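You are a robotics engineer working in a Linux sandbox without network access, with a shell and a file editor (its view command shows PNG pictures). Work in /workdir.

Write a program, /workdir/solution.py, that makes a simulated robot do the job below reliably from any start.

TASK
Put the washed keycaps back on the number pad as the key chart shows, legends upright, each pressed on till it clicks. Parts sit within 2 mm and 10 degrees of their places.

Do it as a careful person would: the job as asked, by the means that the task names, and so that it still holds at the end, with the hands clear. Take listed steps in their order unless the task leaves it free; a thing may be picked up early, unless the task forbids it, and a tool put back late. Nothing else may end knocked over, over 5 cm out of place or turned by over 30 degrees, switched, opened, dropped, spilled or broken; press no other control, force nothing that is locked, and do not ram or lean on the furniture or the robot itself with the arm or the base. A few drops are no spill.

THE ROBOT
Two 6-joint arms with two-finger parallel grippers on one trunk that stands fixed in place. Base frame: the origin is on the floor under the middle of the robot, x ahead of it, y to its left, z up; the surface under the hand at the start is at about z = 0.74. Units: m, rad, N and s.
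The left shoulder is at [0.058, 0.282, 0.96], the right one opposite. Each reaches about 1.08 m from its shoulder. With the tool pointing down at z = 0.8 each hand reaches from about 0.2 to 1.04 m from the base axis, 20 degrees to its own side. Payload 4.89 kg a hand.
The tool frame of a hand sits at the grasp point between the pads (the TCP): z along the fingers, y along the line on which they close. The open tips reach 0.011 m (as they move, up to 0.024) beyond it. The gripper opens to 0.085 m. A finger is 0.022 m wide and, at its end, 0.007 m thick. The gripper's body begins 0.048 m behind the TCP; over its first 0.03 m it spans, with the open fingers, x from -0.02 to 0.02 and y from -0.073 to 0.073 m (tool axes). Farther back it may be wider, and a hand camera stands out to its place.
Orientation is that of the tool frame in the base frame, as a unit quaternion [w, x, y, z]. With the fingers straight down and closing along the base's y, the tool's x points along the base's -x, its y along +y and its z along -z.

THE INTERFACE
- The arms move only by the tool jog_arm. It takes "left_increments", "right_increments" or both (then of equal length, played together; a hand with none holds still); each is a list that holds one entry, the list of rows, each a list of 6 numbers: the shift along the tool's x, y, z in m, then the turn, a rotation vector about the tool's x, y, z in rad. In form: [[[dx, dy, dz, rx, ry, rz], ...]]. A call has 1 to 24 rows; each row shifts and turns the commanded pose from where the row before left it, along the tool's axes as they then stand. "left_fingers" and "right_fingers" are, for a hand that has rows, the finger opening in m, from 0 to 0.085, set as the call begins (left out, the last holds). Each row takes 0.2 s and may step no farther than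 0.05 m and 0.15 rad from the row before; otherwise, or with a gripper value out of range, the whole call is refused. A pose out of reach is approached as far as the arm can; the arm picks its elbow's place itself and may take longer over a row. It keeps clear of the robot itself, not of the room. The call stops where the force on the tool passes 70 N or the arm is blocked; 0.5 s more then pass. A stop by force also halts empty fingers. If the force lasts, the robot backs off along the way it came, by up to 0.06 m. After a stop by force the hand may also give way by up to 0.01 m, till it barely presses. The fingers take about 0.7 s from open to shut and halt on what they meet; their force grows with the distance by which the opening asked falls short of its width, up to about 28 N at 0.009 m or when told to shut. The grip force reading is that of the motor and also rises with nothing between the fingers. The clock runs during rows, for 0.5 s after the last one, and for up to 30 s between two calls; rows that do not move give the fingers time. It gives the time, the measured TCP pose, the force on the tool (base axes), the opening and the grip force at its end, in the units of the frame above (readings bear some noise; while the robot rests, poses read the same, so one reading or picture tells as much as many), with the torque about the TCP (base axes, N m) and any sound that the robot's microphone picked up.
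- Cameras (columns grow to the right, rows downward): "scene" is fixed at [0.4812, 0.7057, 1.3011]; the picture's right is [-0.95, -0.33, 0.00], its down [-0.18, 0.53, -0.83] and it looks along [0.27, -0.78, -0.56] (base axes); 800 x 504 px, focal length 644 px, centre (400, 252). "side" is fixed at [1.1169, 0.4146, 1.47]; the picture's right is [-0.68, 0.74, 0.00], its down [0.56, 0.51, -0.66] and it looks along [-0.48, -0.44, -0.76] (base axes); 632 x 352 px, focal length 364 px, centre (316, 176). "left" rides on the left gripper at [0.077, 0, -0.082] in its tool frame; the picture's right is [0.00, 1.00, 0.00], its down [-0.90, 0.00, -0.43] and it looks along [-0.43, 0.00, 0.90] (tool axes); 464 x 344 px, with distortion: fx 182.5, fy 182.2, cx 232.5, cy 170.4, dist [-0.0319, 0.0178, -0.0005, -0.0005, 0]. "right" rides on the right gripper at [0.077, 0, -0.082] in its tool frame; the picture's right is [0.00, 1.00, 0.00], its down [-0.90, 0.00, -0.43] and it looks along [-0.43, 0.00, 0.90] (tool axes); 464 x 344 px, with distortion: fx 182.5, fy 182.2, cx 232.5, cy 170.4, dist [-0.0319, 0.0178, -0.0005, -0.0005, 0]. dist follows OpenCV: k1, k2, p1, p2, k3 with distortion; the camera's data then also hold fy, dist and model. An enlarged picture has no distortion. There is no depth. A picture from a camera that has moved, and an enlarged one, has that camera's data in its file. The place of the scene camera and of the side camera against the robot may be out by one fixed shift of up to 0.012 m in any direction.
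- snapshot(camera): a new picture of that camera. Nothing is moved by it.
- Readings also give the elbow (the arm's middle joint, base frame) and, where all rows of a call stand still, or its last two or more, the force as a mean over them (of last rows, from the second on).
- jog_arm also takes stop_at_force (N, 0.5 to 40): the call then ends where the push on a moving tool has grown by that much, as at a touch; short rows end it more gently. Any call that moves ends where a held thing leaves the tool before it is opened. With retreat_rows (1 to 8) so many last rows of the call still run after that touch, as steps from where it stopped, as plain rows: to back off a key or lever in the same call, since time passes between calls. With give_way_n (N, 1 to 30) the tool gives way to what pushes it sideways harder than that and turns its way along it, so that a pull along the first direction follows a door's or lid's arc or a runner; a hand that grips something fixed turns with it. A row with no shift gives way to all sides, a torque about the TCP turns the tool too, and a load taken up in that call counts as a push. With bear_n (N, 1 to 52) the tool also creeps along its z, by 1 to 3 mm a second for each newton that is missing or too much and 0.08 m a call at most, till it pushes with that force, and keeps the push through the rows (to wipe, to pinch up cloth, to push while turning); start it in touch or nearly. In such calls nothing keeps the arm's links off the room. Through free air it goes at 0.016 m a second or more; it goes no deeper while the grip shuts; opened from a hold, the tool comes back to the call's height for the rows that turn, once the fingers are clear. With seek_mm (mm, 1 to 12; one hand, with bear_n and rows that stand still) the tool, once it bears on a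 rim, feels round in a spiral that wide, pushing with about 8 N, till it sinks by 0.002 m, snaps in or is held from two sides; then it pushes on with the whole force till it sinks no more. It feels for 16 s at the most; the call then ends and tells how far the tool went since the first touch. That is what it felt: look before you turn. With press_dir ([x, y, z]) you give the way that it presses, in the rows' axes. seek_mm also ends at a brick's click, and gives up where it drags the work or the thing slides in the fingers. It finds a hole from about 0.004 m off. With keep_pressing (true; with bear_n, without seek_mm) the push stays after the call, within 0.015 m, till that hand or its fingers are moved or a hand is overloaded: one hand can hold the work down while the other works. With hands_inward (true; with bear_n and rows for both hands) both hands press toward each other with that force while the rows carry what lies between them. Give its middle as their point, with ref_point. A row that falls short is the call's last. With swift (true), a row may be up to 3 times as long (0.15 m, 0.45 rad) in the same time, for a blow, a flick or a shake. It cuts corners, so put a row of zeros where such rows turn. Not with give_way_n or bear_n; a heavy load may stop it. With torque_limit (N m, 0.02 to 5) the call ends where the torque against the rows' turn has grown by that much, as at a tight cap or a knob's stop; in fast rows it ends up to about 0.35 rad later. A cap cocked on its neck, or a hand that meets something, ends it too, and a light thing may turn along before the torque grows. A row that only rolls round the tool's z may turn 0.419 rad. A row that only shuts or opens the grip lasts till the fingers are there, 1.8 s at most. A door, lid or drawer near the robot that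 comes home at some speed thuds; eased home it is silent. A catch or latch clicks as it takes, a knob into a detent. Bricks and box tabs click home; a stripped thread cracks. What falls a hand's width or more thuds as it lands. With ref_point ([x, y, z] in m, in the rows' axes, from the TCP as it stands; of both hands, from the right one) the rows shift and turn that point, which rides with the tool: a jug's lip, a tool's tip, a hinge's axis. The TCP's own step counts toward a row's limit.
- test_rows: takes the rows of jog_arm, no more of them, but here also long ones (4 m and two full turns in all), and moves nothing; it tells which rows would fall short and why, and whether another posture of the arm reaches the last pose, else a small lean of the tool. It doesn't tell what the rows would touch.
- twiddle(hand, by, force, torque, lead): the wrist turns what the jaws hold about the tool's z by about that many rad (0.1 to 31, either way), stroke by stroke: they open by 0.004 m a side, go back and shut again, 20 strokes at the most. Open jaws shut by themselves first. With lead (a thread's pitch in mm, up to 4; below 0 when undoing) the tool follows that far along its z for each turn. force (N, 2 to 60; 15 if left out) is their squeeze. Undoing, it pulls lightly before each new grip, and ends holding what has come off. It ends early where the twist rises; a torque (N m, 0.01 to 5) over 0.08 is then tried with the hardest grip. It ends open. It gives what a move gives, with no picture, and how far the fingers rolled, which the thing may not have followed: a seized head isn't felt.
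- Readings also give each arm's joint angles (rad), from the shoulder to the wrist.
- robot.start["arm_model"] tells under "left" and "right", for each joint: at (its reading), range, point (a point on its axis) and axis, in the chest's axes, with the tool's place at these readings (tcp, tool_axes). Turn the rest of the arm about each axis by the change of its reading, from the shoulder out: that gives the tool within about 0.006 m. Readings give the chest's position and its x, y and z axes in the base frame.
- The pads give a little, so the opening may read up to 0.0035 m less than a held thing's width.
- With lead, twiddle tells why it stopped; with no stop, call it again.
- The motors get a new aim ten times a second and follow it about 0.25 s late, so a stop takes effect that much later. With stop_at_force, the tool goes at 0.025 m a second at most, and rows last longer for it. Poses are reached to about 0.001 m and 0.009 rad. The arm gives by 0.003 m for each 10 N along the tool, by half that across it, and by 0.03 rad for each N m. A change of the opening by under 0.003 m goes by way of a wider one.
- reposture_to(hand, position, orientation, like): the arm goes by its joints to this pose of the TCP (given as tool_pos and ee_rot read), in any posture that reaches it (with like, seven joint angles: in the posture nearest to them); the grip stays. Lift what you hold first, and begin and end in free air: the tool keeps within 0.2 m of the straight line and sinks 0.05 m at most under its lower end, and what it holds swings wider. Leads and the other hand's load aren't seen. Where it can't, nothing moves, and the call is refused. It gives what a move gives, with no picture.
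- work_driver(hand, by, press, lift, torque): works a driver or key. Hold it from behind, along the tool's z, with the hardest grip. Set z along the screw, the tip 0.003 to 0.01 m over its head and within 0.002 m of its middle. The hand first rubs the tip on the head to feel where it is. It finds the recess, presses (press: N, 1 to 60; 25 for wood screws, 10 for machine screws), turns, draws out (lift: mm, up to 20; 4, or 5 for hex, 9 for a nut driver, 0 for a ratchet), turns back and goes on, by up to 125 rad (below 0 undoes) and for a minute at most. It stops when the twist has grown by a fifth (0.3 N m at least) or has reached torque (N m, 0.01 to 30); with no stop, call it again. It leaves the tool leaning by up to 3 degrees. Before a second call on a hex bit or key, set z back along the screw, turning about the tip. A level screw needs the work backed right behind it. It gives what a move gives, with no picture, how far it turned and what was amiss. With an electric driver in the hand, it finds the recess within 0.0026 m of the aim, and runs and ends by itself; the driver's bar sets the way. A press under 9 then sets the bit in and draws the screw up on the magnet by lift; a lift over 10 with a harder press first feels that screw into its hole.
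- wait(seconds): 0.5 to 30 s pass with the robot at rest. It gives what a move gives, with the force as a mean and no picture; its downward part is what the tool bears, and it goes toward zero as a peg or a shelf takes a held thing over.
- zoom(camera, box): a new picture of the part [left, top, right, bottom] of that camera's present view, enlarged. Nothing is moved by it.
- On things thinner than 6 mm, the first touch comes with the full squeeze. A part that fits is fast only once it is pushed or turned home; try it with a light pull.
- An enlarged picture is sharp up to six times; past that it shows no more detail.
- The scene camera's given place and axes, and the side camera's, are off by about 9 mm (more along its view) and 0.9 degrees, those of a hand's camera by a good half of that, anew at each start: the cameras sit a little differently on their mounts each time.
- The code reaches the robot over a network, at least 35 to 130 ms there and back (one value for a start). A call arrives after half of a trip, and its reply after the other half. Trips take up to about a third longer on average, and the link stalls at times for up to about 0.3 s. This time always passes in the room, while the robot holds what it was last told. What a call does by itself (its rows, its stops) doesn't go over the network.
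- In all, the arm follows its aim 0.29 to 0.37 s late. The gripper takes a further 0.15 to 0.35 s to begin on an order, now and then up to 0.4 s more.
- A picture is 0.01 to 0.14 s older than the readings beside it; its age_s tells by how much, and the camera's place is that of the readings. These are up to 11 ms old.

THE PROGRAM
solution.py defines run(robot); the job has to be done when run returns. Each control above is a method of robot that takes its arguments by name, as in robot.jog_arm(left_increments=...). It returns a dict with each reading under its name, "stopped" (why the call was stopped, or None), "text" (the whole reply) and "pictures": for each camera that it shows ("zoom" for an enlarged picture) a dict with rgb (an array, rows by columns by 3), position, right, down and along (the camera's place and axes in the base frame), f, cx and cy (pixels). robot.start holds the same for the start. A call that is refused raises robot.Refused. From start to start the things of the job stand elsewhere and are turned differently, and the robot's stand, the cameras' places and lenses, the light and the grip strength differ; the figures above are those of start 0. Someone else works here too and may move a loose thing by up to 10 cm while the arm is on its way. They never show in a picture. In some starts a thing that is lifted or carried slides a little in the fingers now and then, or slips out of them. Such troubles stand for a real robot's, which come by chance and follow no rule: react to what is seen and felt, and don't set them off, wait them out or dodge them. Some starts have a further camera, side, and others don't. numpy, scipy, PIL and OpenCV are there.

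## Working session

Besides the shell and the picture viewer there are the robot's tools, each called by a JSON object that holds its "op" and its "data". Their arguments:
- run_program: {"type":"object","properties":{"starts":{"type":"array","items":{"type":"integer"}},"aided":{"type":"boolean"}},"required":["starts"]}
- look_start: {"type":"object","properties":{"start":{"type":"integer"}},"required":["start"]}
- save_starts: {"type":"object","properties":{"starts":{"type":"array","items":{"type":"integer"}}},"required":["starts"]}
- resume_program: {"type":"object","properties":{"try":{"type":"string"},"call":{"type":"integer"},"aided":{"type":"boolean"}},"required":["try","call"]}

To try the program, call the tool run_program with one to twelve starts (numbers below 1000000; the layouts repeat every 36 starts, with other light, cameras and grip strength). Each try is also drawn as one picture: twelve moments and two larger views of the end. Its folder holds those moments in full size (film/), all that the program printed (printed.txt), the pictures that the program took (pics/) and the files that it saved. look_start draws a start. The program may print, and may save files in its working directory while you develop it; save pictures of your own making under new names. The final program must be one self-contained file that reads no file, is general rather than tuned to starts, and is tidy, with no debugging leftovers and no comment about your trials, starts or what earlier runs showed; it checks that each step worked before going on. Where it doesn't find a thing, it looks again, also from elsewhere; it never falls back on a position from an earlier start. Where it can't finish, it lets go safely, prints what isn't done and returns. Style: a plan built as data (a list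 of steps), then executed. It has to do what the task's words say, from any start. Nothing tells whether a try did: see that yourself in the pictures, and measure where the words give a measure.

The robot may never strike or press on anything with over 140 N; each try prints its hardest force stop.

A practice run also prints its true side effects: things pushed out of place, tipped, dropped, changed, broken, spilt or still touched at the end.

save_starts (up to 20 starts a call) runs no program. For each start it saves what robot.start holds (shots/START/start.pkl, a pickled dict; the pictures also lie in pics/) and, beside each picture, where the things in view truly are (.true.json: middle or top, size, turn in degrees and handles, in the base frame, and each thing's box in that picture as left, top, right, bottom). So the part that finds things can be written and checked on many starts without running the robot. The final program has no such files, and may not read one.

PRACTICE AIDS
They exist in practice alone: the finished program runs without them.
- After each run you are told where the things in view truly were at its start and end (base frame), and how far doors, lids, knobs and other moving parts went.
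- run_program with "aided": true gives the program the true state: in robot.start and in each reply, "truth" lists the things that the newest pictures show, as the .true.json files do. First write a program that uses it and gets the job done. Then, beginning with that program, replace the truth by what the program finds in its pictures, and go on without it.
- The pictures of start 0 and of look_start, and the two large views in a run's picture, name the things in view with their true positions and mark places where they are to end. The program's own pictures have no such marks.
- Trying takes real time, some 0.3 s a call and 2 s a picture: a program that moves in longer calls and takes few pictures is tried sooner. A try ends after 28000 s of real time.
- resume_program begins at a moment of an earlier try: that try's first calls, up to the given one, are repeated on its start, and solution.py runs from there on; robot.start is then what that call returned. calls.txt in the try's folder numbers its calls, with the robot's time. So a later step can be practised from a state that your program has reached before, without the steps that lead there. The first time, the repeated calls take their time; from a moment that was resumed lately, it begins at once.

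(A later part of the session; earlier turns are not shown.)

```bash
cd /workdir && cat src/core.py src/legends.py | cut -c1-220
```

```text
"""Puts the keycaps back on the number pad: finds each by its legend, sets it on its stem and presses it home."""
import itertools
from collections import Counter
from contextlib import suppress
from dataclasses import dataclass, replace
from operator import itemgetter

import cv2
import numpy as np
from scipy.optimize import least_squares
from scipy.spatial.transform import Rotation

# The key chart: legend -> (column, row, width, depth) in key pitches, row 0 farthest from the user.
CHART = {
    "Num": (0, 0, 1, 1), "/": (1, 0, 1, 1), "x": (2, 0, 1, 1), "-": (3, 0, 1, 1),
    "7": (0, 1, 1, 1), "8": (1, 1, 1, 1), "9": (2, 1, 1, 1), "+": (3, 1.5, 1, 2),
    "4": (0, 2, 1, 1), "5": (1, 2, 1, 1), "6": (2, 2, 1, 1),
    "1": (0, 3, 1, 1), "2": (1, 3, 1, 1), "3": (2, 3, 1, 1), "Enter": (3, 3.5, 1, 2),
    "0": (0.5, 4, 2, 1), "Del": (2, 4, 1, 1),
}
PITCH = 0.01905
TABLE_Z = 0.74
STEM_MIDDLE = 0.0275
TIP = 0.024
OPEN = 0.085
SETTLE = [[0, 0, -0.0001, 0, 0, 0], [0, 0, 0.0001, 0, 0, 0]]
X, Y, Z = np.eye(3)
FIRST = itemgetter(0)
DOWN = np.diag([-1.0, 1.0, -1.0])
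KEYS = np.array([[(c - 1.5) * PITCH, (2 - r) * PITCH, 0] for c, r, _, _ in CHART.values()])


class Trouble(Exception):
    """A step did not work."""


def turn(vector):
    return cv2.Rodrigues(np.asarray(vector, float))[0]


def turn_vector(matrix):
    return Rotation.from_matrix(matrix).as_rotvec()


def wrap(angle):
    return (angle + np.pi) % (2 * np.pi) - np.pi


def norm(vectors):
    return np.linalg.norm(vectors, axis=-1)


def heading(vector):
    return np.arctan2(vector[1], vector[0])


def lean_of(axes):
    """The angle between a frame's z and the vertical."""
    return np.arccos(np.clip(axes[2, 2], -1, 1))


def disc(radius):
    return cv2.getStructuringElement(cv2.MORPH_ELLIPSE, (2 * radius + 1,) * 2)


@dataclass
class Pose:
    p: np.ndarray
    R: np.ndarray

    def __matmul__(self, other):
        return Pose(self.p + self.R @ other.p, self.R @ other.R)

    def inverse(self):
        return Pose(-self.R.T @ self.p, self.R.T)

    def apply(self, points):
        return np.asarray(points) @ self.R.T + self.p

    def shifted(self, by):
        return Pose(self.p + by, self.R)

    def at_height(self, z):
        return Pose(np.array([self.p[0], self.p[1], z]), self.R)

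    def spun(self, angle):
        return Pose(self.p, self.R @ turn(Z * angle))

    def is_near(self, other, distance, angle):
        return norm(self.p - other.p) < distance and norm(turn_vector(self.R.T @ other.R)) < angle


def pose_of(numbers):
    return Pose(np.array(numbers[:3], float), turn(numbers[3:6]))


TCP = Pose(-Z * TIP, np.eye(3))


class View:
    """A picture with its pinhole camera."""

    def __init__(self, picture, pose=None):
        axes = np.column_stack([picture["right"], picture["down"], picture["along"]])
        self.pose = pose or Pose(np.array(picture["position"]), turn(turn_vector(axes)))
        self.rgb, self.f = np.ascontiguousarray(picture["rgb"]), picture["f"]
        self.centre = np.array([picture["cx"], picture["cy"]]) - 0.5
        self.size = np.array(self.rgb.shape[1::-1])
        self.grey = np.float32(self.rgb[..., :2].mean(-1))

    def project(self, points, pose=None):
        pose = pose or self.pose
        local = (np.asarray(points) - pose.p) @ pose.R
        return local[..., :2] / np.maximum(local[..., 2:], 1e-3) * self.f + self.centre

    def pixels(self):
        return np.dstack(np.meshgrid(*map(np.arange, self.size)))

    def shows(self, points):
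        pixels = self.project(points)
        return ((pixels > 3) & (pixels < self.size - 4)).all(-1)

    def rays(self, pixels):
        flat = (np.asarray(pixels, float) - self.centre) / self.f
        return np.concatenate([flat, np.ones_like(flat[..., :1])], -1) @ self.pose.R.T

    def on_level(self, pixels, z):
        rays = self.rays(pixels)
        return self.pose.p + rays * (z - self.pose.p[2]) / np.minimum(rays[..., 2:], -1e-3)

    def sample(self, points, image=None):
        pixels = self.project(points).astype(np.float32)
        return cv2.remap(self.rgb if image is None else image, pixels, None, cv2.INTER_LINEAR)

    def scale(self, point):
        """Pixels per metre at a point."""
        return self.f / ((point - self.pose.p) @ self.pose.R[:, 2])


def plane_grid(pose, half_x, half_y, step):
    """Points of a pose's x-y plane, laid out like a picture with y upward."""
    xs, ys = (np.arange(-round(h / step), round(h / step) + 1) * step for h in (half_x, half_y))
    gx, gy = np.meshgrid(xs, -ys)
    return pose.apply(np.dstack([gx, gy, np.zeros_like(gx)]))


def zoom_box(view, point, span):
    """The box of a camera's plain view that shows `span` metres round a point."""
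    height = np.clip(span * view.scale(point), view.size[1] / 6, view.size[1])
    half = view.size * height / view.size[1] / 2
    middle = np.clip(view.project(point), half, view.size - half)
    return [int(round(v)) for v in (*(middle - half), *(middle + half))]


def stem_pixels(view, near):
    """Middles of the red spots that are of a stem's size."""
    rgb = view.rgb.astype(np.float32)
    red = rgb[..., 0] - 1.55 * rgb[..., 1:].max(-1) > 6
    _, _, stats, middles = cv2.connectedComponentsWithStats(red.astype(np.uint8))
    area = stats[:, 4] / view.scale(near) ** 2
    whole = (stats[:, :2] > 1).all(1) & (stats[:, :2] + stats[:, 2:4] < view.size - 1).all(1)
    return middles[whole & (area > 5e-6) & (area < 45e-6)]


def match_stems(view, near):
    """Lays the chart's pattern on the stems in a view: (pad pose, key indices, their pixels) or None."""
    pixels = stem_pixels(view, near)
    if not 14 <= len(pixels) <= 40:
        return None
    spots = view.on_level(pixels, TABLE_Z + STEM_MIDDLE) @ [1, 1j, 0]
    keys = KEYS @ [1, 1j, 0]
    steps = (spots[:, None] - spots).ravel()
    steps = steps[abs(abs(steps) / PITCH - 1) < 0.09]
    spin = np.exp(1j * np.angle((steps ** 4).sum()) / 4)
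    spin *= np.median(abs(steps)) / PITCH if len(steps) else 1
    trials = [(keys - key) * spin * 1j ** k + spot for k in range(4) for spot in spots for key in keys[4:7]]
    gaps = abs(np.array(trials)[:, :, None] - spots)
    best = np.minimum(gaps.min(2), 0.005).sum(1).argmin()
    found = np.flatnonzero(gaps[best].min(1) < 0.0045)
    if len(found) < 15:
        return None
    nearest = gaps[best].argmin(1)[found]
    spin, middle = np.polyfit(keys[found], spots[nearest], 1)
    pad = Pose(np.array([middle.real, middle.imag, TABLE_Z]), turn(Z * np.angle(spin)))
    return pad, found, pixels[nearest]


def pad_guesses(view, count=3):
    """Places in a view where small red specks crowd on a dark ground."""
    grid = plane_grid(Pose(np.array([0.7, 0, TABLE_Z + STEM_MIDDLE]), np.eye(3)), 0.5, 0.9, 0.002)
    rgb = view.sample(grid).astype(np.float32)
    redness = np.log((rgb[..., 0] + 10) / (rgb[..., 1] + 10))
    specks = cv2.morphologyEx(redness, cv2.MORPH_TOPHAT, np.ones((7, 7))) > 0.2
    dark = cv2.blur(rgb[..., 1], (9, 9)) < 0.8 * np.median(view.rgb[..., 1])
    crowd = cv2.blur(cv2.dilate((specks & dark).astype(np.float32), np.ones((7, 7))), (41, 41))
    for _ in range(count):
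        place = grid[np.unravel_index(crowd.argmax(), crowd.shape)]
        if crowd.max() > 0.1:
            yield place
        crowd[norm(grid - place) < 0.1] = 0


class Hand:
    """One arm with its gripper and camera. Its poses are those of the point between the fingertips."""

    def __init__(self, robot, side):
        self.robot, self.side, self.reading = robot, side, robot.start
        self.aim = self.pose
        self.plain = View(robot.start["pictures"][side])
        self.mount = self.pose.inverse() @ self.plain.pose
        self.table_hue = None
        self.heard = ""
        model = robot.start["arm_model"][side]
        points = np.array(model["point"]) + robot.start["chest position"]
        across = np.array(model["axis"][1])
        self.shoulder = points[0]
        self.offset = (points[6] - points[0]) @ across
        self.span = sum(norm(np.cross(points[b] - points[a], across)) for a, b in ((1, 3), (3, 4)))
        self.wrist_link = abs((points[6] - points[5]) @ model["axis"][5])
        self.length = (self.pose.p - points[5]) @ self.pose.R[:, 2]
        self.roll_limit = model["range"][6][1]

    @property
    def pose(self):
        w, *xyz = self.reading[self.side + "_ee_rot"]
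        axes = Rotation.from_quat([*xyz, w]).as_matrix()
        return Pose(self.reading[self.side + "_tool_pos"] + axes[:, 2] * TIP, axes)

    @property
    def width(self):
        return self.reading[self.side + "_width"]

    @property
    def force(self):
        return np.array(self.reading.get(self.side + "_mean force", self.reading[self.side + "_force"]))

    def posture(self, pose):
        """For a pose: the arm's length to spare, the heading of the arm and the wrist's roll."""
        tool = pose.R[:, 2]
        wrist = pose.p - tool * self.length - self.shoulder
        pan = heading(wrist) - np.arcsin(np.clip(self.offset / norm(wrist[:2]), -1, 1))
        across = np.array([-np.sin(pan), np.cos(pan), 0])
        link = np.cross(tool, across)
        link /= norm(link)
        spare = self.span - norm(wrist - link * self.wrist_link - across * self.offset)
        return spare, pan, np.arctan2(-link @ pose.R[:, 1], -link @ pose.R[:, 0])

    def reaches(self, pose, margin=0.008):
        spare, _, roll = self.posture(pose)
        return margin < spare < 0.55 and abs(roll) < self.roll_limit - 0.12

    def outward(self, point):
        """The heading of the arm when its hand hangs over a point."""
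        return self.posture(Pose(point, DOWN))[1]

    def _angles(self, pose):
        """The tool's lean and its yaw, unwrapped as the wrist has to turn."""
        axis = np.cross(-Z, pose.R[:, 2])
        lean = axis / max(norm(axis), 1e-9) * np.arccos(np.clip(-pose.R[2, 2], -1, 1))
        yaw = heading(turn(-lean) @ -pose.R[:, 0])
        _, pan, roll = self.posture(pose)
        return np.array([lean[0], lean[1], pan + roll + wrap(yaw - pan - roll)])

    def _rows_to(self, goal, step):
        """The rows that take the aim to a goal, rounded as the robot rounds them."""
        start, first, last = self.aim.p, self._angles(self.aim), self._angles(goal)
        swing = norm(last[:2] - first[:2]) + abs(last[2] - first[2])
        count = int(max(norm(goal.p - start) / step, swing / 0.14)) + 1
        for share in np.arange(1, count + 1) / count:
            angles = first + (last - first) * share
            pose = Pose(start + (goal.p - start) * share, turn(angles * [1, 1, 0]) @ turn(angles * Z) @ DOWN)
            change = (self.aim @ TCP).inverse() @ pose @ TCP
            row = np.round([*change.p, *turn_vector(change.R)], 4).tolist()
            self.aim = self.aim @ TCP @ pose_of(row) @ TCP.inverse()
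            yield row

    def move(self, *goals, fingers=None, step=0.035, **options):
        """Goes straight from goal to goal; tells why it was stopped, if it was."""
        rows = [row for goal in goals for row in self._rows_to(goal, step)] + SETTLE if goals else [[0.0] * 6]
        if fingers is not None:
            options[self.side + "_fingers"] = float(np.clip(fingers, 0, OPEN))
        for first in range(0, len(rows), 24):
            try:
                self.reading = self.robot.jog_arm(**{self.side + "_increments": [rows[first:first + 24]]}, **options)
            except self.robot.Refused as refusal:
                self.reading = {**self.reading, "stopped": str(refusal), "text": ""}
            self.heard += " ".join(line for line in self.reading["text"].splitlines() if line.startswith("heard"))
            if self.reading["stopped"]:
                break
        free = norm(self.force) < 2.5
        if self.reading["stopped"] or (free and not self.pose.is_near(self.aim, 0.007, 0.03)):
            self.aim = self.pose
        elif free and goals:
            miss = self.aim.inverse() @ self.pose
            self.aim = self.aim @ Pose(miss.p * 0.15, turn(turn_vector(miss.R) * 0.15))
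        return self.reading["stopped"]

    def ease(self, goal, force, tolerance):
        """Feels its way to a goal and makes up for what it misses; tells why it was stopped, if it was."""
        target = goal
        for _ in range(5):
            stopped = self.move(target, step=0.004, stop_at_force=force)
            if stopped or norm(goal.p - self.pose.p) < tolerance:
                break
            target = target.shifted((goal.p - self.pose.p) * 0.6)
        return stopped

    def look(self, point, span):
        """An enlarged picture that shows `span` metres round a point."""
        self.plain.pose = self.pose @ self.mount
        reply = self.robot.zoom(camera=self.side, box=zoom_box(self.plain, point, span))
        return View(reply["pictures"]["zoom"], self.plain.pose)

    def vantage(self, point, distance, yaw, ahead, aside=0.0, lean=0.0, sway=0.0):
        """A reachable pose whose camera has a point at that distance, `ahead` rad off its axis, away from the fingers."""
        out = turn(Z * self.outward(point))
        sight = self.mount.apply(distance * turn(X * ahead) @ turn(Y * aside) @ Z)
        for more in np.arange(0, 0.8, 0.05):
            axes = out @ turn(-Y * (lean + more)) @ turn(X * sway) @ turn(Z * yaw) @ DOWN
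            pose = Pose(point - axes @ sight, axes)
            if self.reaches(pose):
                return pose
        return None


def fit_mount(sightings, pad, pad_known):
    """The camera's error on its mount, and the pad's pose, from stems seen from several sides."""
    def unpack(x):
        return pose_of(x[:6]), pad if pad_known else pad @ pose_of([*x[6:9], 0, 0, x[9]])

    def misses(x):
        error, place = unpack(x)
        stems = place.apply(KEYS + Z * STEM_MIDDLE)
        return np.concatenate([(view.project(stems[keys], view.pose @ error) - pixels).ravel()
                               for view, keys, pixels in sightings])

    fit = least_squares(misses, np.zeros(6 if pad_known else 10), x_scale=1e-3, loss="soft_l1")
    return *unpack(fit.x), np.median(abs(fit.fun))
# Outlines of the printed legends as "x,y" in 0.05 mm from the middle of a cap's top; ";" parts the loops.
LEGENDS = {
    "Num":
        "-36,19 -37,-20 -33,-31 -28,-36 -18,-37 -9,-35 -1,-28 2,-36 12,-36 13,19 0,19 -1,-18 -6,-25 -15,-27 "
        "-20,-25 -23,-20 -24,19; 30,19 30,-34 31,-36 43,-34 44,2 48,9 52,11 59,10 63,3 65,-36 74,-36 77,-34 77,-1"
        " 80,7 86,11 93,10 97,3 98,-35 110,-35 110,8 103,19 89,21 77,11 69,19 64,21 54,20 45,12 40,20; -115,37 "
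        "-115,-35 -105,-36 -103,-34 -104,16 -102,18 -71,-35 -54,-36 -53,36 -63,37 -66,35 -65,-14 -67,-17 -98,36",
    "/":
        "25,80 6,80 2,77 -27,-75 -25,-78 -5,-78 -2,-76 26,77",
    "x":
        "-49,73 -65,54 -22,8 -67,-36 -67,-39 -47,-56 -1,-12 43,-56 46,-56 63,-37 20,9 64,53 64,56 45,73 -1,30 "
        "-44,73",
    "-":
        "-71,44 -72,21 -70,18 66,17 68,20 68,43 66,45 -69,46",
    "7":
        "49,79 -55,78 -55,57 -53,55 19,55 22,53 -6,10 -21,-20 -30,-49 -33,-72 -32,-76 -2,-76 1,-47 9,-20 25,13 "
        "51,55 51,76",
    "8":
        "-14,-9 -7,-7 7,-8 20,-17 23,-29 22,-42 19,-50 11,-57 1,-59 -11,-58 -23,-49 -26,-36 -25,-23 -20,-13; "
        "-9,57 8,56 17,48 19,38 18,25 14,18 7,14 -11,14 -21,24 -23,32 -21,47 -17,53; -3,77 -22,75 -33,71 -42,64 "
        "-49,53 -52,41 -49,23 -42,13 -28,5 -27,2 -42,-5 -49,-13 -54,-23 -55,-37 -51,-55 -39,-69 -23,-76 0,-78 "
        "20,-76 39,-66 49,-53 52,-32 50,-19 44,-9 23,3 40,14 47,26 48,45 44,57 37,66 25,73",
    "9":
        "-61,-103 -61,-116 -59,-119 55,-119 58,-116 58,-103 56,-100 -58,-100; -6,55 2,54 10,50 16,42 19,29 19,17 "
        "16,9 9,2 -2,-1 -10,-1 -17,3 -24,11 -27,24 -26,36 -22,46 -16,52; 0,77 -24,75 -42,65 -52,50 -56,30 -55,14 "
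        "-51,1 -43,-11 -34,-18 -21,-22 -6,-22 8,-18 19,-8 22,-10 17,-39 11,-48 4,-54 -3,-56 -15,-54 -27,-41 "
        "-52,-45 -47,-59 -37,-70 -26,-76 -9,-78 15,-75 33,-62 44,-42 50,-7 48,30 39,55 33,64 23,72",
    "+":
        "-13,79 -16,75 -16,25 -68,24 -69,-2 -67,-5 -17,-5 -15,-58 11,-59 13,-56 14,-5 65,-4 67,21 63,24 15,25 "
        "13,27 12,78",
    "4":
        "11,48 13,44 12,-22 7,-24 -33,-23 -33,-17; 9,78 -59,-21 -60,-43 -52,-45 10,-45 12,-49 12,-77 37,-78 "
        "40,-76 40,-48 43,-45 60,-45 62,-27 59,-24 44,-24 40,-20 41,77",
    "5":
        "44,79 -45,77 -50,-6 -25,-7 -8,3 6,3 19,-4 26,-21 25,-34 21,-44 15,-50 6,-54 -5,-55 -14,-52 -28,-36 "
        "-53,-39 -54,-42 -47,-58 -33,-70 -9,-77 17,-75 36,-66 50,-50 55,-33 55,-18 50,1 41,14 28,22 15,25 -3,25 "
        "-18,17 -21,20 -18,57 45,58 46,75",
    "6":
        "-60,-102 -60,-113 -57,-117 56,-117 59,-115 59,-102 56,-99 -57,-99; -6,0 3,0 12,-3 18,-9 22,-17 21,-40 "
        "17,-47 7,-54 -3,-55 -12,-52 -18,-46 -23,-35 -24,-20 -22,-12 -16,-5; -6,78 -16,76 -28,70 -36,63 -44,51 "
        "-52,24 -54,-14 -48,-44 -38,-61 -20,-74 6,-77 18,-75 30,-70 44,-56 51,-36 49,-8 44,3 37,11 19,20 5,21 "
        "-6,19 -25,7 -27,13 -23,34 -16,48 -3,56 11,54 21,42 44,45 46,49 39,63 28,73 12,78",
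    "1":
        "-11,78 -48,53 -49,33 -45,32 -14,51 -10,50 -10,-54 -14,-57 -49,-57 -50,-76 -48,-78 55,-78 55,-57 22,-57 "
        "19,-54 20,77",
    "2":
        "-31,71 -40,64 -47,54 -52,40 -50,36 -24,34 -20,45 -13,52 -5,55 5,55 13,52 18,47 21,30 18,22 8,9 -26,-21 "
        "-46,-43 -53,-56 -53,-76 52,-78 53,-58 50,-54 -15,-54 -18,-52 -10,-39 30,-6 44,11 50,32 50,43 46,56 34,69"
        " 17,76 -12,77",
    "3":
        "-11,78 -27,74 -40,66 -50,53 -54,39 -50,37 -27,36 -20,49 -8,55 5,55 14,49 19,37 17,24 12,18 5,14 -16,12 "
        "-18,-8 -15,-10 6,-12 16,-17 22,-27 21,-43 17,-49 10,-53 -6,-55 -20,-49 -29,-33 -54,-35 -56,-39 -48,-59 "
        "-34,-71 -15,-77 14,-77 27,-73 37,-67 46,-58 50,-48 52,-32 48,-17 37,-6 19,1 20,4 36,11 43,19 47,29 48,44"
        " 42,60 30,71 14,77",
    "Enter":
        "49,9 53,13 61,13 66,8 67,1 66,-1 49,-1 47,1; 117,20 109,19 103,12 100,19 91,17 92,-30 102,-29 103,3 "
        "109,11 118,13; 57,20 47,19 40,13 35,3 35,-9 37,-20 41,-26 48,-30 58,-31 71,-28 76,-23 76,-19 68,-19 "
        "63,-23 54,-24 48,-18 47,-10 77,-9 79,-4 77,7 72,15 65,19; -13,17 -19,20 -27,20 -39,12 -42,19 -51,18 "
        "-51,-29 -40,-29 -39,3 -35,9 -30,12 -24,11 -20,5 -19,-29 -8,-29 -8,6; 13,31 11,29 8,21 2,19 0,16 1,12 7,9"
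        " 7,-23 12,-30 25,-31 28,-28 28,-25 21,-23 18,-18 18,10 20,12 27,12 28,16 26,19 19,20 18,29; -114,33 "
        "-115,-29 -64,-30 -63,-24 -65,-21 -101,-21 -103,-19 -101,-3 -70,-3 -68,2 -70,6 -101,6 -103,9 -102,23 "
        "-68,24 -65,27 -66,33",
    "0":
        "-4,55 8,53 15,46 19,32 21,9 21,-15 17,-40 12,-50 2,-56 -11,-54 -19,-47 -24,-32 -26,-11 -25,17 -22,40 "
        "-15,51; -5,78 -18,76 -30,71 -39,63 -45,54 -53,25 -54,-15 -49,-43 -38,-64 -22,-75 1,-78 14,-76 25,-71 "
        "40,-53 49,-21 49,10 45,42 34,63 19,74",
    "Del":
        "18,0 25,13 38,16 48,9 51,-3 48,-5 21,-5; 32,28 15,24 4,14 -2,-1 -3,-18 0,-35 10,-48 22,-54 38,-55 58,-49"
        " 64,-43 68,-34 52,-33 43,-41 31,-42 21,-34 18,-18 68,-17 70,-8 66,9 58,20 48,26; -87,35 -58,33 -49,28 "
        "-41,16 -38,4 -40,-16 -47,-29 -58,-36 -85,-38 -89,-36 -90,32; -110,50 -110,-53 -58,-53 -46,-50 -34,-43 "
        "-23,-29 -17,-9 -19,17 -28,34 -40,44 -53,49 -68,51; 90,57 87,54 88,-52 90,-54 106,-54 108,-52 108,54 "
        "106,56",
}
```

```bash
cd /workdir && cat src/caps.py src/bench.py
```

```text
# Legends that look the same when turned, and how far their ink lies off the middle of the face, in mm.
LOOK_ALIKE = {"/": (-0.02, 0.035), "x": (-0.025, 0.48), "-": (-0.05, 1.57), "+": (-0.04, 0.52), "0": (-0.115, 0.025)}
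INK_STEP, INK_HALF = 0.000125, 0.0065

FOOT, TAPER, HEIGHT = 0.018, 0.0015, 0.012
ON_SIDE = np.arctan2(HEIGHT, -TAPER)
TUMBLED = [turn(X * ON_SIDE), turn(Y * ON_SIDE), turn(X * np.pi)]
DIRECTIONS = np.array([[np.cos(a), np.sin(a)] for a in np.arange(40) * np.pi / 20])
SIGNS = np.array(list(itertools.product((-1, 1), repeat=2)))


@dataclass
class Block:
    """An upright box that stands on the table: the pose of its top and half of its sides."""
    top: Pose
    half: np.ndarray

    def corners(self, floor, margin):
        rim = SIGNS * (self.half + margin)
        return self.top.apply([[*corner, z] for corner in rim for z in (0, floor - self.top.p[2])])


@dataclass(eq=False)
class Cap:
    """A keycap, posed by the middle of its face with y the legend's up. A rough one is known by its outline only."""
    size: tuple
    pose: Pose
    name: str = None
    rough: bool = False

    @property
    def half(self):
        return (FOOT + (np.array(self.size) - 1) * PITCH) / 2

    @property
    def middle(self):
        return self.pose.apply(-Z * HEIGHT / 2)

    def corners(self):
        foot = np.c_[SIGNS * self.half, np.full(4, -HEIGHT)]
        face = np.c_[SIGNS * (self.half - TAPER), np.zeros(4)]
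        return self.pose.apply(np.vstack([foot, face]))

    def block(self):
        """The box round the cap, with x along a level edge of its face."""
        axes = turn(Z * heading(min(self.pose.R.T[:2], key=lambda axis: abs(axis[2]))))
        reach = ((self.corners() - self.middle) @ axes).max(0)
        return Block(Pose(self.middle + Z * reach[2], axes), reach[:2])


def named_cap(name, pose):
    return Cap(CHART[name][2:], pose, name)


def rough_cap(view, pixels, floor):
    """The cap that an outline would be if it stood upright on a level."""
    (x, y), sides, angle = cv2.minAreaRect(np.float32(view.on_level(pixels, floor + HEIGHT / 2)[:, :2] * 1000))
    pose = pose_of([x / 1000, y / 1000, floor + HEIGHT, 0, 0, np.radians(angle)])
    return Cap(tuple(1 + (np.array(sides) / 1000 - FOOT) / PITCH), pose, rough=True)


def draw_legend(outline):
    fine = 5
    size = 2 * round(INK_HALF / INK_STEP) + 1
    image = np.zeros((size * fine,) * 2, np.uint8)
    loops = [np.array([point.split(",") for point in loop.split()], float) for loop in outline.split(";")]
    scale = np.array([1, -1]) * 0.00005 / INK_STEP * fine
    cv2.fillPoly(image, [np.int32(np.round(loop * scale) + size * fine // 2) for loop in loops], 1)
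    return cv2.GaussianBlur(cv2.resize(np.float32(image), (size, size), interpolation=cv2.INTER_AREA), (0, 0), 1.2)


INKS = {name: draw_legend(outline) for name, outline in LEGENDS.items()}


def ink_on(view, pose, slack):
    """The dark marks on a cap's face, seen square on."""
    face = view.sample(plane_grid(pose, INK_HALF + slack + 0.001, INK_HALF + slack + 0.001, INK_STEP), view.grey)
    face = cv2.GaussianBlur(face, (0, 0), 0.7) + 2
    ground = cv2.morphologyEx(face, cv2.MORPH_CLOSE, disc(11))
    return (1 - face / ground)[8:-8, 8:-8]


def match_legends(view, pose, names, slack):
    """For each legend, how well it fits when shifted over a face: (score, the cap that it would be)."""
    ink = ink_on(view, pose, slack)
    for name in names:
        scores = cv2.matchTemplate(ink, INKS[name], cv2.TM_CCOEFF_NORMED)
        _, score, _, (column, row) = cv2.minMaxLoc(scores)
        middle = (len(scores) - 1) / 2
        shift = np.array([column - middle, middle - row, 0]) * INK_STEP
        yield score, named_cap(name, Pose(pose.apply(shift), pose.R))


def find_legend(view, pose, names, slack, sweep):
    """The best fit of some legends near a pose, turned by up to `sweep`: (score, cap)."""
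    def best(pose, names, slack, angles):
        return max((fit for angle in angles for fit in match_legends(view, pose.spun(angle), names, slack)), key=FIRST)

    _, cap = best(pose, names, slack, np.arange(-sweep, sweep + 0.01, 0.1))
    return best(cap.pose, [cap.name], 0.0005, np.arange(-4, 5) * 0.015)


def read_legend(view, cap):
    """The legend on a cap whose outline is known: (score, the cap named and turned to suit it)."""
    readings = []
    for quarter in range(4):
        names = [name for name in CHART if CHART[name][2:] == tuple(np.roll(cap.size, quarter))]
        fits = match_legends(view, cap.pose.spun(quarter * np.pi / 2), names, 0.0015)
        readings += [(score - 40 * norm(read.pose.p - cap.pose.p), read) for score, read in fits]
    return max(readings, key=FIRST)


def margins(view, cap):
    """For each edge of a face that is turned away from the camera: its direction, and how much nearer the ink is."""
    ink = ink_on(view, cap.pose, 0)
    points = plane_grid(cap.pose, INK_HALF, INK_HALF, INK_STEP).reshape(-1, 3)
    middle = Pose(np.average(points, 0, np.clip(ink / ink.max() - 0.25, 0, 0.5).ravel()), cap.pose.R)
    for quarter in range(4):
        edge = middle.spun(quarter * np.pi / 2)
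        edge = edge.shifted(edge.R[:, 1] * (cap.half[1 - quarter % 2] - TAPER))
        _, beyond, above = edge.inverse().apply(view.pose.p)
        slant = np.arctan2(-beyond, above)
        if slant > 0.14:
            rounding = 0.00006 + 0.00065 * slant
            strip = plane_grid(edge.shifted(-edge.R[:, 1] * rounding), 0.005, 0.0022, 0.00005)
            rise = np.diff(view.sample(strip, view.grey).mean(1))
            places = np.arange(len(rise))
            weights = np.maximum(rise - 0.3 * rise.max(), 1e-6) * (abs(places - rise.argmax()) < 10)
            yield 1j ** (quarter + 1), (np.average(places, weights=weights) - places.mean()) * 0.00005


def right_way_up(views, cap):
    """A cap with a look-alike legend, turned so that its ink lies off the middle as it is printed."""
    offset = complex(*LOOK_ALIKE[cap.name]) / 1000
    edges = [edge for view in views for edge in margins(view, cap)]
    spin = min((1, 1j, -1, -1j) if cap.name == "x" else (1, -1),
               key=lambda spin: sum(abs((offset * spin / outward).real - nearer) ** 1.5 for outward, nearer in edges))
    shift = offset * (1 - spin)
    return named_cap(cap.name, cap.pose @ pose_of([shift.real, shift.imag, 0, 0, 0, np.angle(spin)]))


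def hues(view):
    """For each pixel: how warm and how green it is, whatever its brightness."""
    logs = np.log(cv2.GaussianBlur(np.float32(view.rgb), (0, 0), 1.2) + 8)
    return logs @ np.float32([[1, -0.5], [0, 1], [-1, -0.5]])


def hues_against_table(view, table_hue):
    hue = hues(view)
    like = abs(hue - table_hue).max(-1) < 0.06
    return hue - (np.median(hue[like], axis=0) if like.mean() > 0.05 else table_hue)


def changes(before, now, z):
    """The pixels of a view that differ from an earlier view from the same place."""
    points = now.on_level(now.pixels(), z)
    old, new = (np.log(cv2.GaussianBlur(np.float32(rgb), (0, 0), 1) + 25) for rgb in (before.sample(points), now.rgb))
    new -= np.median(new - old, axis=(0, 1))
    brighter, darker = new - cv2.dilate(old, disc(1)), cv2.erode(old, disc(1)) - new
    changed = (np.maximum(brighter, darker * 0.5).max(-1) > 0.15) & before.shows(points)
    return cv2.morphologyEx(np.uint8(changed), cv2.MORPH_CLOSE, disc(8))


def cover(view, solids):
    """The pixels that convex solids, given by their corners, cover."""
    mask = np.zeros(view.rgb.shape[:2], np.uint8)
    for corners in solids:
        if ((corners - view.pose.p) @ view.pose.R[:, 2]).min() > 0.01:
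            cv2.fillConvexPoly(mask, cv2.convexHull(np.int32(np.round(view.project(corners)))), 1)
    return mask


@dataclass
class Patch:
    """An outline in a view, the cap that it roughly is, and which of its pixels border on something else."""
    view: View
    pixels: np.ndarray
    cut: np.ndarray
    cap: Cap


def patches_of(view, mask, hidden, floor):
    """The whole patches of a mask that are about as large as a cap."""
    mask = cv2.morphologyEx(np.uint8(mask) & (1 - hidden), cv2.MORPH_OPEN, disc(2))
    border = cv2.dilate(hidden, disc(2))
    for contour in cv2.findContours(mask, cv2.RETR_EXTERNAL, cv2.CHAIN_APPROX_NONE)[0]:
        pixels = contour[:, 0]
        cap = rough_cap(view, pixels, floor)
        whole = (pixels > 0).all() and (pixels < view.size - 1).all()
        if whole and 0.0045 < cap.half.min() < 0.021 and 0.0075 < cap.half.max() < 0.031:
            yield Patch(view, pixels, border[pixels[:, 1], pixels[:, 0]] > 0, cap)


def fit_outline(patches, size, attitude, floor):
    """The cap resting on a level in a given attitude that suits its outlines best: (miss in m, cap)."""
    shape = Cap(size, Pose(np.zeros(3), attitude))
    lift = -np.array([*shape.middle[:2], shape.corners()[:, 2].min()])
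    corners, near = shape.corners() + lift, patches[0].cap.middle
    reaches = [patch.pixels @ DIRECTIONS.T for patch in patches]
    extents = np.array([reach.max(0) for reach in reaches])
    at_border = np.array([reach[patch.cut].max(0, initial=-1e4) for reach, patch in zip(reaches, patches)]) > extents - 1
    scales = np.array([[patch.view.scale(near)] for patch in patches])

    def place(x):
        return pose_of([x[0], x[1], floor, 0, 0, x[2]])

    def misses(x):
        points = place(x).apply(corners)
        over = ([(patch.view.project(points) @ DIRECTIONS.T).max(0) for patch in patches] - extents) / scales - 0.0002
        return np.where(at_border & (over > 0), over * 0.05, over).ravel()

    starts = [[*near[:2], yaw] for yaw in np.arange(24) * np.pi / 12]
    costs = np.array([norm(misses(start)) for start in starts])
    dips = np.flatnonzero((costs <= np.roll(costs, 1)) & (costs <= np.roll(costs, -1)))
    fit = min((least_squares(misses, starts[i], x_scale=[1e-3, 1e-3, 0.1], loss="cauchy", f_scale=0.0004,
                             gtol=None, max_nfev=25) for i in sorted(dips, key=costs.item)[:4]), key=lambda f: f.cost)
    return abs(fit.fun).mean(), Cap(size, place(fit.x) @ Pose(lift, attitude))


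# The board, the cradle, the pad's case and its field of stems: half sides and height over the table.
PAD_BLOCKS = [(0.057, 0.067, 0.006), (0.055, 0.033, 0.014), (0.027, 0.065, 0.014), (0.043, 0.053, 0.021),
              (0.036, 0.045, 0.0305)]
SEATED_TOP = 0.037
CARRY = 0.06
GRIP_DEPTH = 0.0045
FINGER_HALF = 0.011
MAP_HALF, MAP_STEP = 0.6, 0.002
SLIGHT_TILTS = np.arange(-4, 5) * 0.06
ALL_TILTS = np.arange(-7, 8) * 0.128


def hand_points(width, opening):
    """Points on the gripper and its camera as the fingers close on a width, in the frame of the fingertips."""
    jaw = opening / 2
    backs, across, outer = np.transpose([
        (0, FINGER_HALF, jaw + 0.007), (0.005, FINGER_HALF, jaw + 0.014), (0.035, 0.013, jaw + 0.018),
        (0.05, 0.022, jaw + 0.035), (0.09, 0.024, 0.073), (0.1, 0.042, 0.045), (0.13, 0.062, 0.045), (0.3, 0.06, 0.06)])
    points = [[x * np.interp(back, backs, across), sign * y, -back]
              for back in (*backs, 0.012, 0.02, 0.028, 0.07, 0.18, 0.24)
              for y in np.linspace(width / 2, np.interp(back, backs, outer), 3)
              for x in np.linspace(-1, 1, 7 if back < 0.015 else 3) for sign in (-1, 1)]
    camera = [[x, y, z] for x, z in ((0.06, -0.108), (0.094, -0.094), (0.108, -0.124)) for y in (-0.024, 0, 0.024)]
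    return np.array(points + camera)


def tool_axes(yaw, tilt):
    """The tool pointing down, turned about the vertical and tilted about the line on which it closes."""
    return turn(Z * yaw) @ DOWN @ turn(Y * tilt)


@dataclass
class Grip:
    cost: float
    hand: Hand
    on_cap: Pose
    width: float
    opening: float


class Bench:
    """What is known of the table: the pad, the caps on it and round it, and where it is bare."""

    def __init__(self):
        self.pad = None
        self.loose = []
        self.seated = set()
        self.last_place = {}
        self.grips_tried = []
        self.bare = np.zeros((2 * round(MAP_HALF / MAP_STEP) + 1,) * 2, bool)
        self.room_map = self.surroundings = None

    @property
    def table(self):
        return self.pad.p[2] if self.pad else TABLE_Z

    @property
    def missing(self):
        return [name for name in CHART if name not in self.seated and not self.find(name)]

    def seat(self, name):
        return self.pad @ Pose(KEYS[list(CHART).index(name)] + Z * SEATED_TOP, np.eye(3))

    def find(self, name):
        return next((cap for cap in self.loose if cap.name == name), None)

    def forget(self, unwanted):
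        self.loose = [cap for cap in self.loose if not unwanted(cap)]

    def note(self, cap):
        self.forget(lambda old: (cap.name and old.name == cap.name) or norm(old.middle - cap.middle) < 0.01)
        self.loose.append(cap)
        self.last_place[cap.name] = cap.middle
        return cap

    def note_bare(self, view, mask):
        """Adds bare table to the map, and works out how far each place lies inside of it."""
        self.bare |= view.sample(plane_grid(self.pad, MAP_HALF, MAP_HALF, MAP_STEP), np.uint8(mask) * 255) > 200
        local = plane_grid(pose_of(np.zeros(6)), MAP_HALF, MAP_HALF, MAP_STEP)
        other = np.uint8(~self.bare & (abs(local[..., :2]) > np.add(PAD_BLOCKS[0][:2], 0.02)).any(-1))
        _, labels, stats, _ = cv2.connectedComponentsWithStats(other)
        other[stats[labels, 2:4].max(-1) < 0.01 / MAP_STEP] = 0
        inside, outside = (cv2.distanceTransform(part, cv2.DIST_L2, 5) for part in (1 - other, other))
        self.room_map = (inside - outside) * MAP_STEP
        self.surroundings = cv2.dilate(np.uint8(outside > 12), disc(14))

    def cells(self, points):
        cells = (self.pad.inverse().apply(points) * [1, -1, 0] + MAP_HALF) / MAP_STEP + 0.5
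        cells = np.int32(np.clip(cells, 0, len(self.bare) - 1))
        return cells[..., 1], cells[..., 0]

    def room(self, points):
        """How far points stay from what may stand round the bare table; the user's side is open."""
        local = self.pad.inverse().apply(points)
        room = self.room_map[self.cells(points)] + np.maximum(local[:, 2] - 0.06, 0) * 0.4
        return np.where((local[:, 1] < 0) & (local[:, 2] > 0.03), 1, room)

    def pad_blocks(self):
        blocks = [Block(self.pad.shifted(Z * z), np.array([x, y])) for x, y, z in PAD_BLOCKS]
        return blocks + [named_cap(name, self.seat(name)).block() for name in self.seated]

    def blocks(self, but=None):
        return self.pad_blocks() + [cap.block() for cap in self.loose if cap is not but]

    def pad_height(self, point):
        """The height of the pad or its board at a point; None beside them."""
        return max((block.top.p[2] for block in self.pad_blocks()
                    if (abs(block.top.inverse().apply(point)[:2]) < block.half + 0.002).all()), default=None)

    def hidden(self, view):
        """The pixels of a view that show the pad, the known caps, and what is large or beyond the table."""
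        blocks = self.pad_blocks() + [cap.block() for cap in self.loose if cap.name]
        known = cover(view, [block.corners(self.table, 0.001) for block in blocks])
        return known | self.surroundings[self.cells(view.on_level(view.pixels(), self.table))]


class Planner:
    """Chooses how to take one cap and where to set it down."""

    def __init__(self, bench, hands, active, cap):
        self.bench, self.hands, self.active, self.cap = bench, hands, active, cap
        blocks = bench.blocks(but=cap)
        self.middles = np.array([[complex(*block.top.p[:2])] for block in blocks])
        self.spins = np.array([[complex(*block.top.R[:2, 0])] for block in blocks])
        self.half_x, self.half_y, self.tops = np.transpose([[[*block.half, block.top.p[2]] for block in blocks]])

    def beside(self, points):
        """How far each point lies beside each block."""
        local = (points[:, 0] + 1j * points[:, 1] - self.middles) / self.spins
        return np.maximum(abs(local.real) - self.half_x, abs(local.imag) - self.half_y)

    def crowding(self, points):
        """The cost of bringing a hand's points so near to things; infinite where they might touch."""
        gap = np.maximum(self.beside(points), 4 * (points[:, 2] - self.tops) - 0.003).min()
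        room = self.bench.room(points).min()
        if gap < 0.0015 or room < -0.03 or points[:, 2].min() < self.bench.table + 0.0015:
            return np.inf
        return 100 * max(0.006 - gap, 0) + 40 * max(0.01 - room, 0)

    def effort(self, hand, pose):
        """The cost of a pose to an arm; infinite where it cannot come down to it."""
        if not (hand.reaches(pose) and hand.reaches(pose.at_height(self.bench.table + CARRY + 0.015))):
            return np.inf
        tilt = np.pi - lean_of(pose.R)
        return 2 * tilt + 1.5 * tilt ** 2 + 0.1 * (hand is not self.active) + 0.02 * abs(hand.posture(pose)[2])

    def grips(self, tilts, depths):
        """Ways to take the cap by two opposite sides, each as deep as there is room for."""
        cap, block = self.cap, self.cap.block()
        quarters = np.arange(4) * np.pi / 2
        yaws = heading(block.top.R[:, 0]) + (quarters if abs(cap.pose.R[2, 2]) > 0.5 else quarters[1::2])
        if cap.rough:
            yaws = [*yaws, *heading(self.bench.pad.R[:, 0]) + quarters]
        for yaw, slack in itertools.product(yaws, (0.012, 0.006)):
            level = tool_axes(yaw, 0)
            width = np.ptp(cap.corners() @ level[:, 1])
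            points = hand_points(width, width + slack)
            for tilt, aside in itertools.product(tilts, (0, -0.005, 0.005)):
                above = level[:, 0] * aside + Z * 0.7 * FINGER_HALF * abs(np.sin(tilt))
                for depth in depths:
                    pose = Pose(block.top.p + above - Z * depth, tool_axes(yaw, tilt))
                    cost = self.crowding(pose.apply(points))
                    if cost < np.inf:
                        cost += 60 * abs(aside) + 60 * (0.012 - slack) + 150 * (depths[0] - depth)
                        cost += 20 * width * cap.rough
                        cost += 0.5 * sum(pose.is_near(tried, 0.008, 0.5) for tried in self.bench.grips_tried)
                        for hand in self.hands:
                            total = cost + self.effort(hand, pose)
                            if total < np.inf:
                                yield Grip(total, hand, cap.pose.inverse() @ pose, width, width + slack)
                        break

    def grip_for_stem(self):
        """A shallow grip that takes the cap straight to its stem, if there is a good one."""
        seat = self.bench.seat(self.cap.name)
        grips = [grip for grip in self.grips(SLIGHT_TILTS, [GRIP_DEPTH])
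                 if grip.cost < 1.2 and self.effort(grip.hand, seat @ grip.on_cap) < np.inf]
        return min(grips, key=lambda grip: grip.cost, default=None)

    def free_spots(self, count=5):
        """Clear places on the table near the cap and in easy reach of the pad's hand: (cost, point)."""
        points = plane_grid(self.bench.pad, 0.35, 0.25, 0.01).reshape(-1, 3)
        space = np.minimum(self.bench.room(points) - 0.01, self.beside(points).min(0))
        shoulder = min((hand.shoulder for hand in self.hands), key=lambda point: norm(point - self.bench.pad.p))
        costs = (3 * norm(points - self.cap.middle) + 100 * np.maximum(0.03 + self.cap.half.max() - space, 0)
                 + 30 * np.maximum(norm((points - shoulder)[:, :2]) - 0.85, 0))
        for _ in range(count):
            best = costs.argmin()
            yield costs[best], points[best]
            costs[norm(points - points[best]) < 0.06] = np.inf

    def releases(self, hand, tilts):
        """For each tilt that has one, the best pose of a hand to let go in: (cost, pose)."""
        width = 2 * self.cap.half.max()
        points, spots = hand_points(width, width + 0.012), list(self.free_spots())
        for tilt in tilts:
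            options = []
            for (cost, spot), yaw in itertools.product(spots, np.arange(12) * np.pi / 6):
                pose = Pose(spot + Z * (0.002 + FINGER_HALF * abs(np.sin(tilt))), tool_axes(yaw, tilt))
                options.append((cost + self.effort(hand, pose) + self.crowding(pose.apply(points)), pose))
            if min(options, key=FIRST)[0] < np.inf:
                yield min(options, key=FIRST)

    def shift(self):
        """A grip and a pose to let go in that bring the cap to a clear place, one face nearer to upright."""
        before = lean_of(self.cap.pose.R)
        wanted = ON_SIDE if before > 2 else 0
        releases = {hand: list(self.releases(hand, ALL_TILTS)) for hand in self.hands}
        options = []
        for grip in self.grips(ALL_TILTS, np.arange(0.015, 0.002, -0.0015)):
            for cost, pose in releases[grip.hand]:
                after = lean_of(pose.R @ grip.on_cap.R.T)
                if abs(after - wanted) < 0.57 or abs(after - before) < 0.01:
                    options.append((grip.cost + cost + 6 * abs(after - wanted), grip, pose))
        if not options:
            raise Trouble("no hand gets at the cap")
        return min(options, key=FIRST)[1:]

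    def pressing(self):
        """The hand and the pose in which its shut fingers touch the middle of the cap."""
        options = []
        for hand, quarter, tilt in itertools.product(self.hands, range(4), SLIGHT_TILTS * 1.5):
            axes = self.cap.pose.R @ tool_axes(quarter * np.pi / 2, tilt)
            pose = Pose(self.cap.pose.p + axes[:, 0] * FINGER_HALF * np.sign(tilt), axes)
            change = norm(turn_vector(hand.aim.R.T @ axes)) if hand is self.active else 4
            options.append((self.effort(hand, pose) + 0.3 * change, hand, pose))
        return min(options, key=FIRST)[1:]
```

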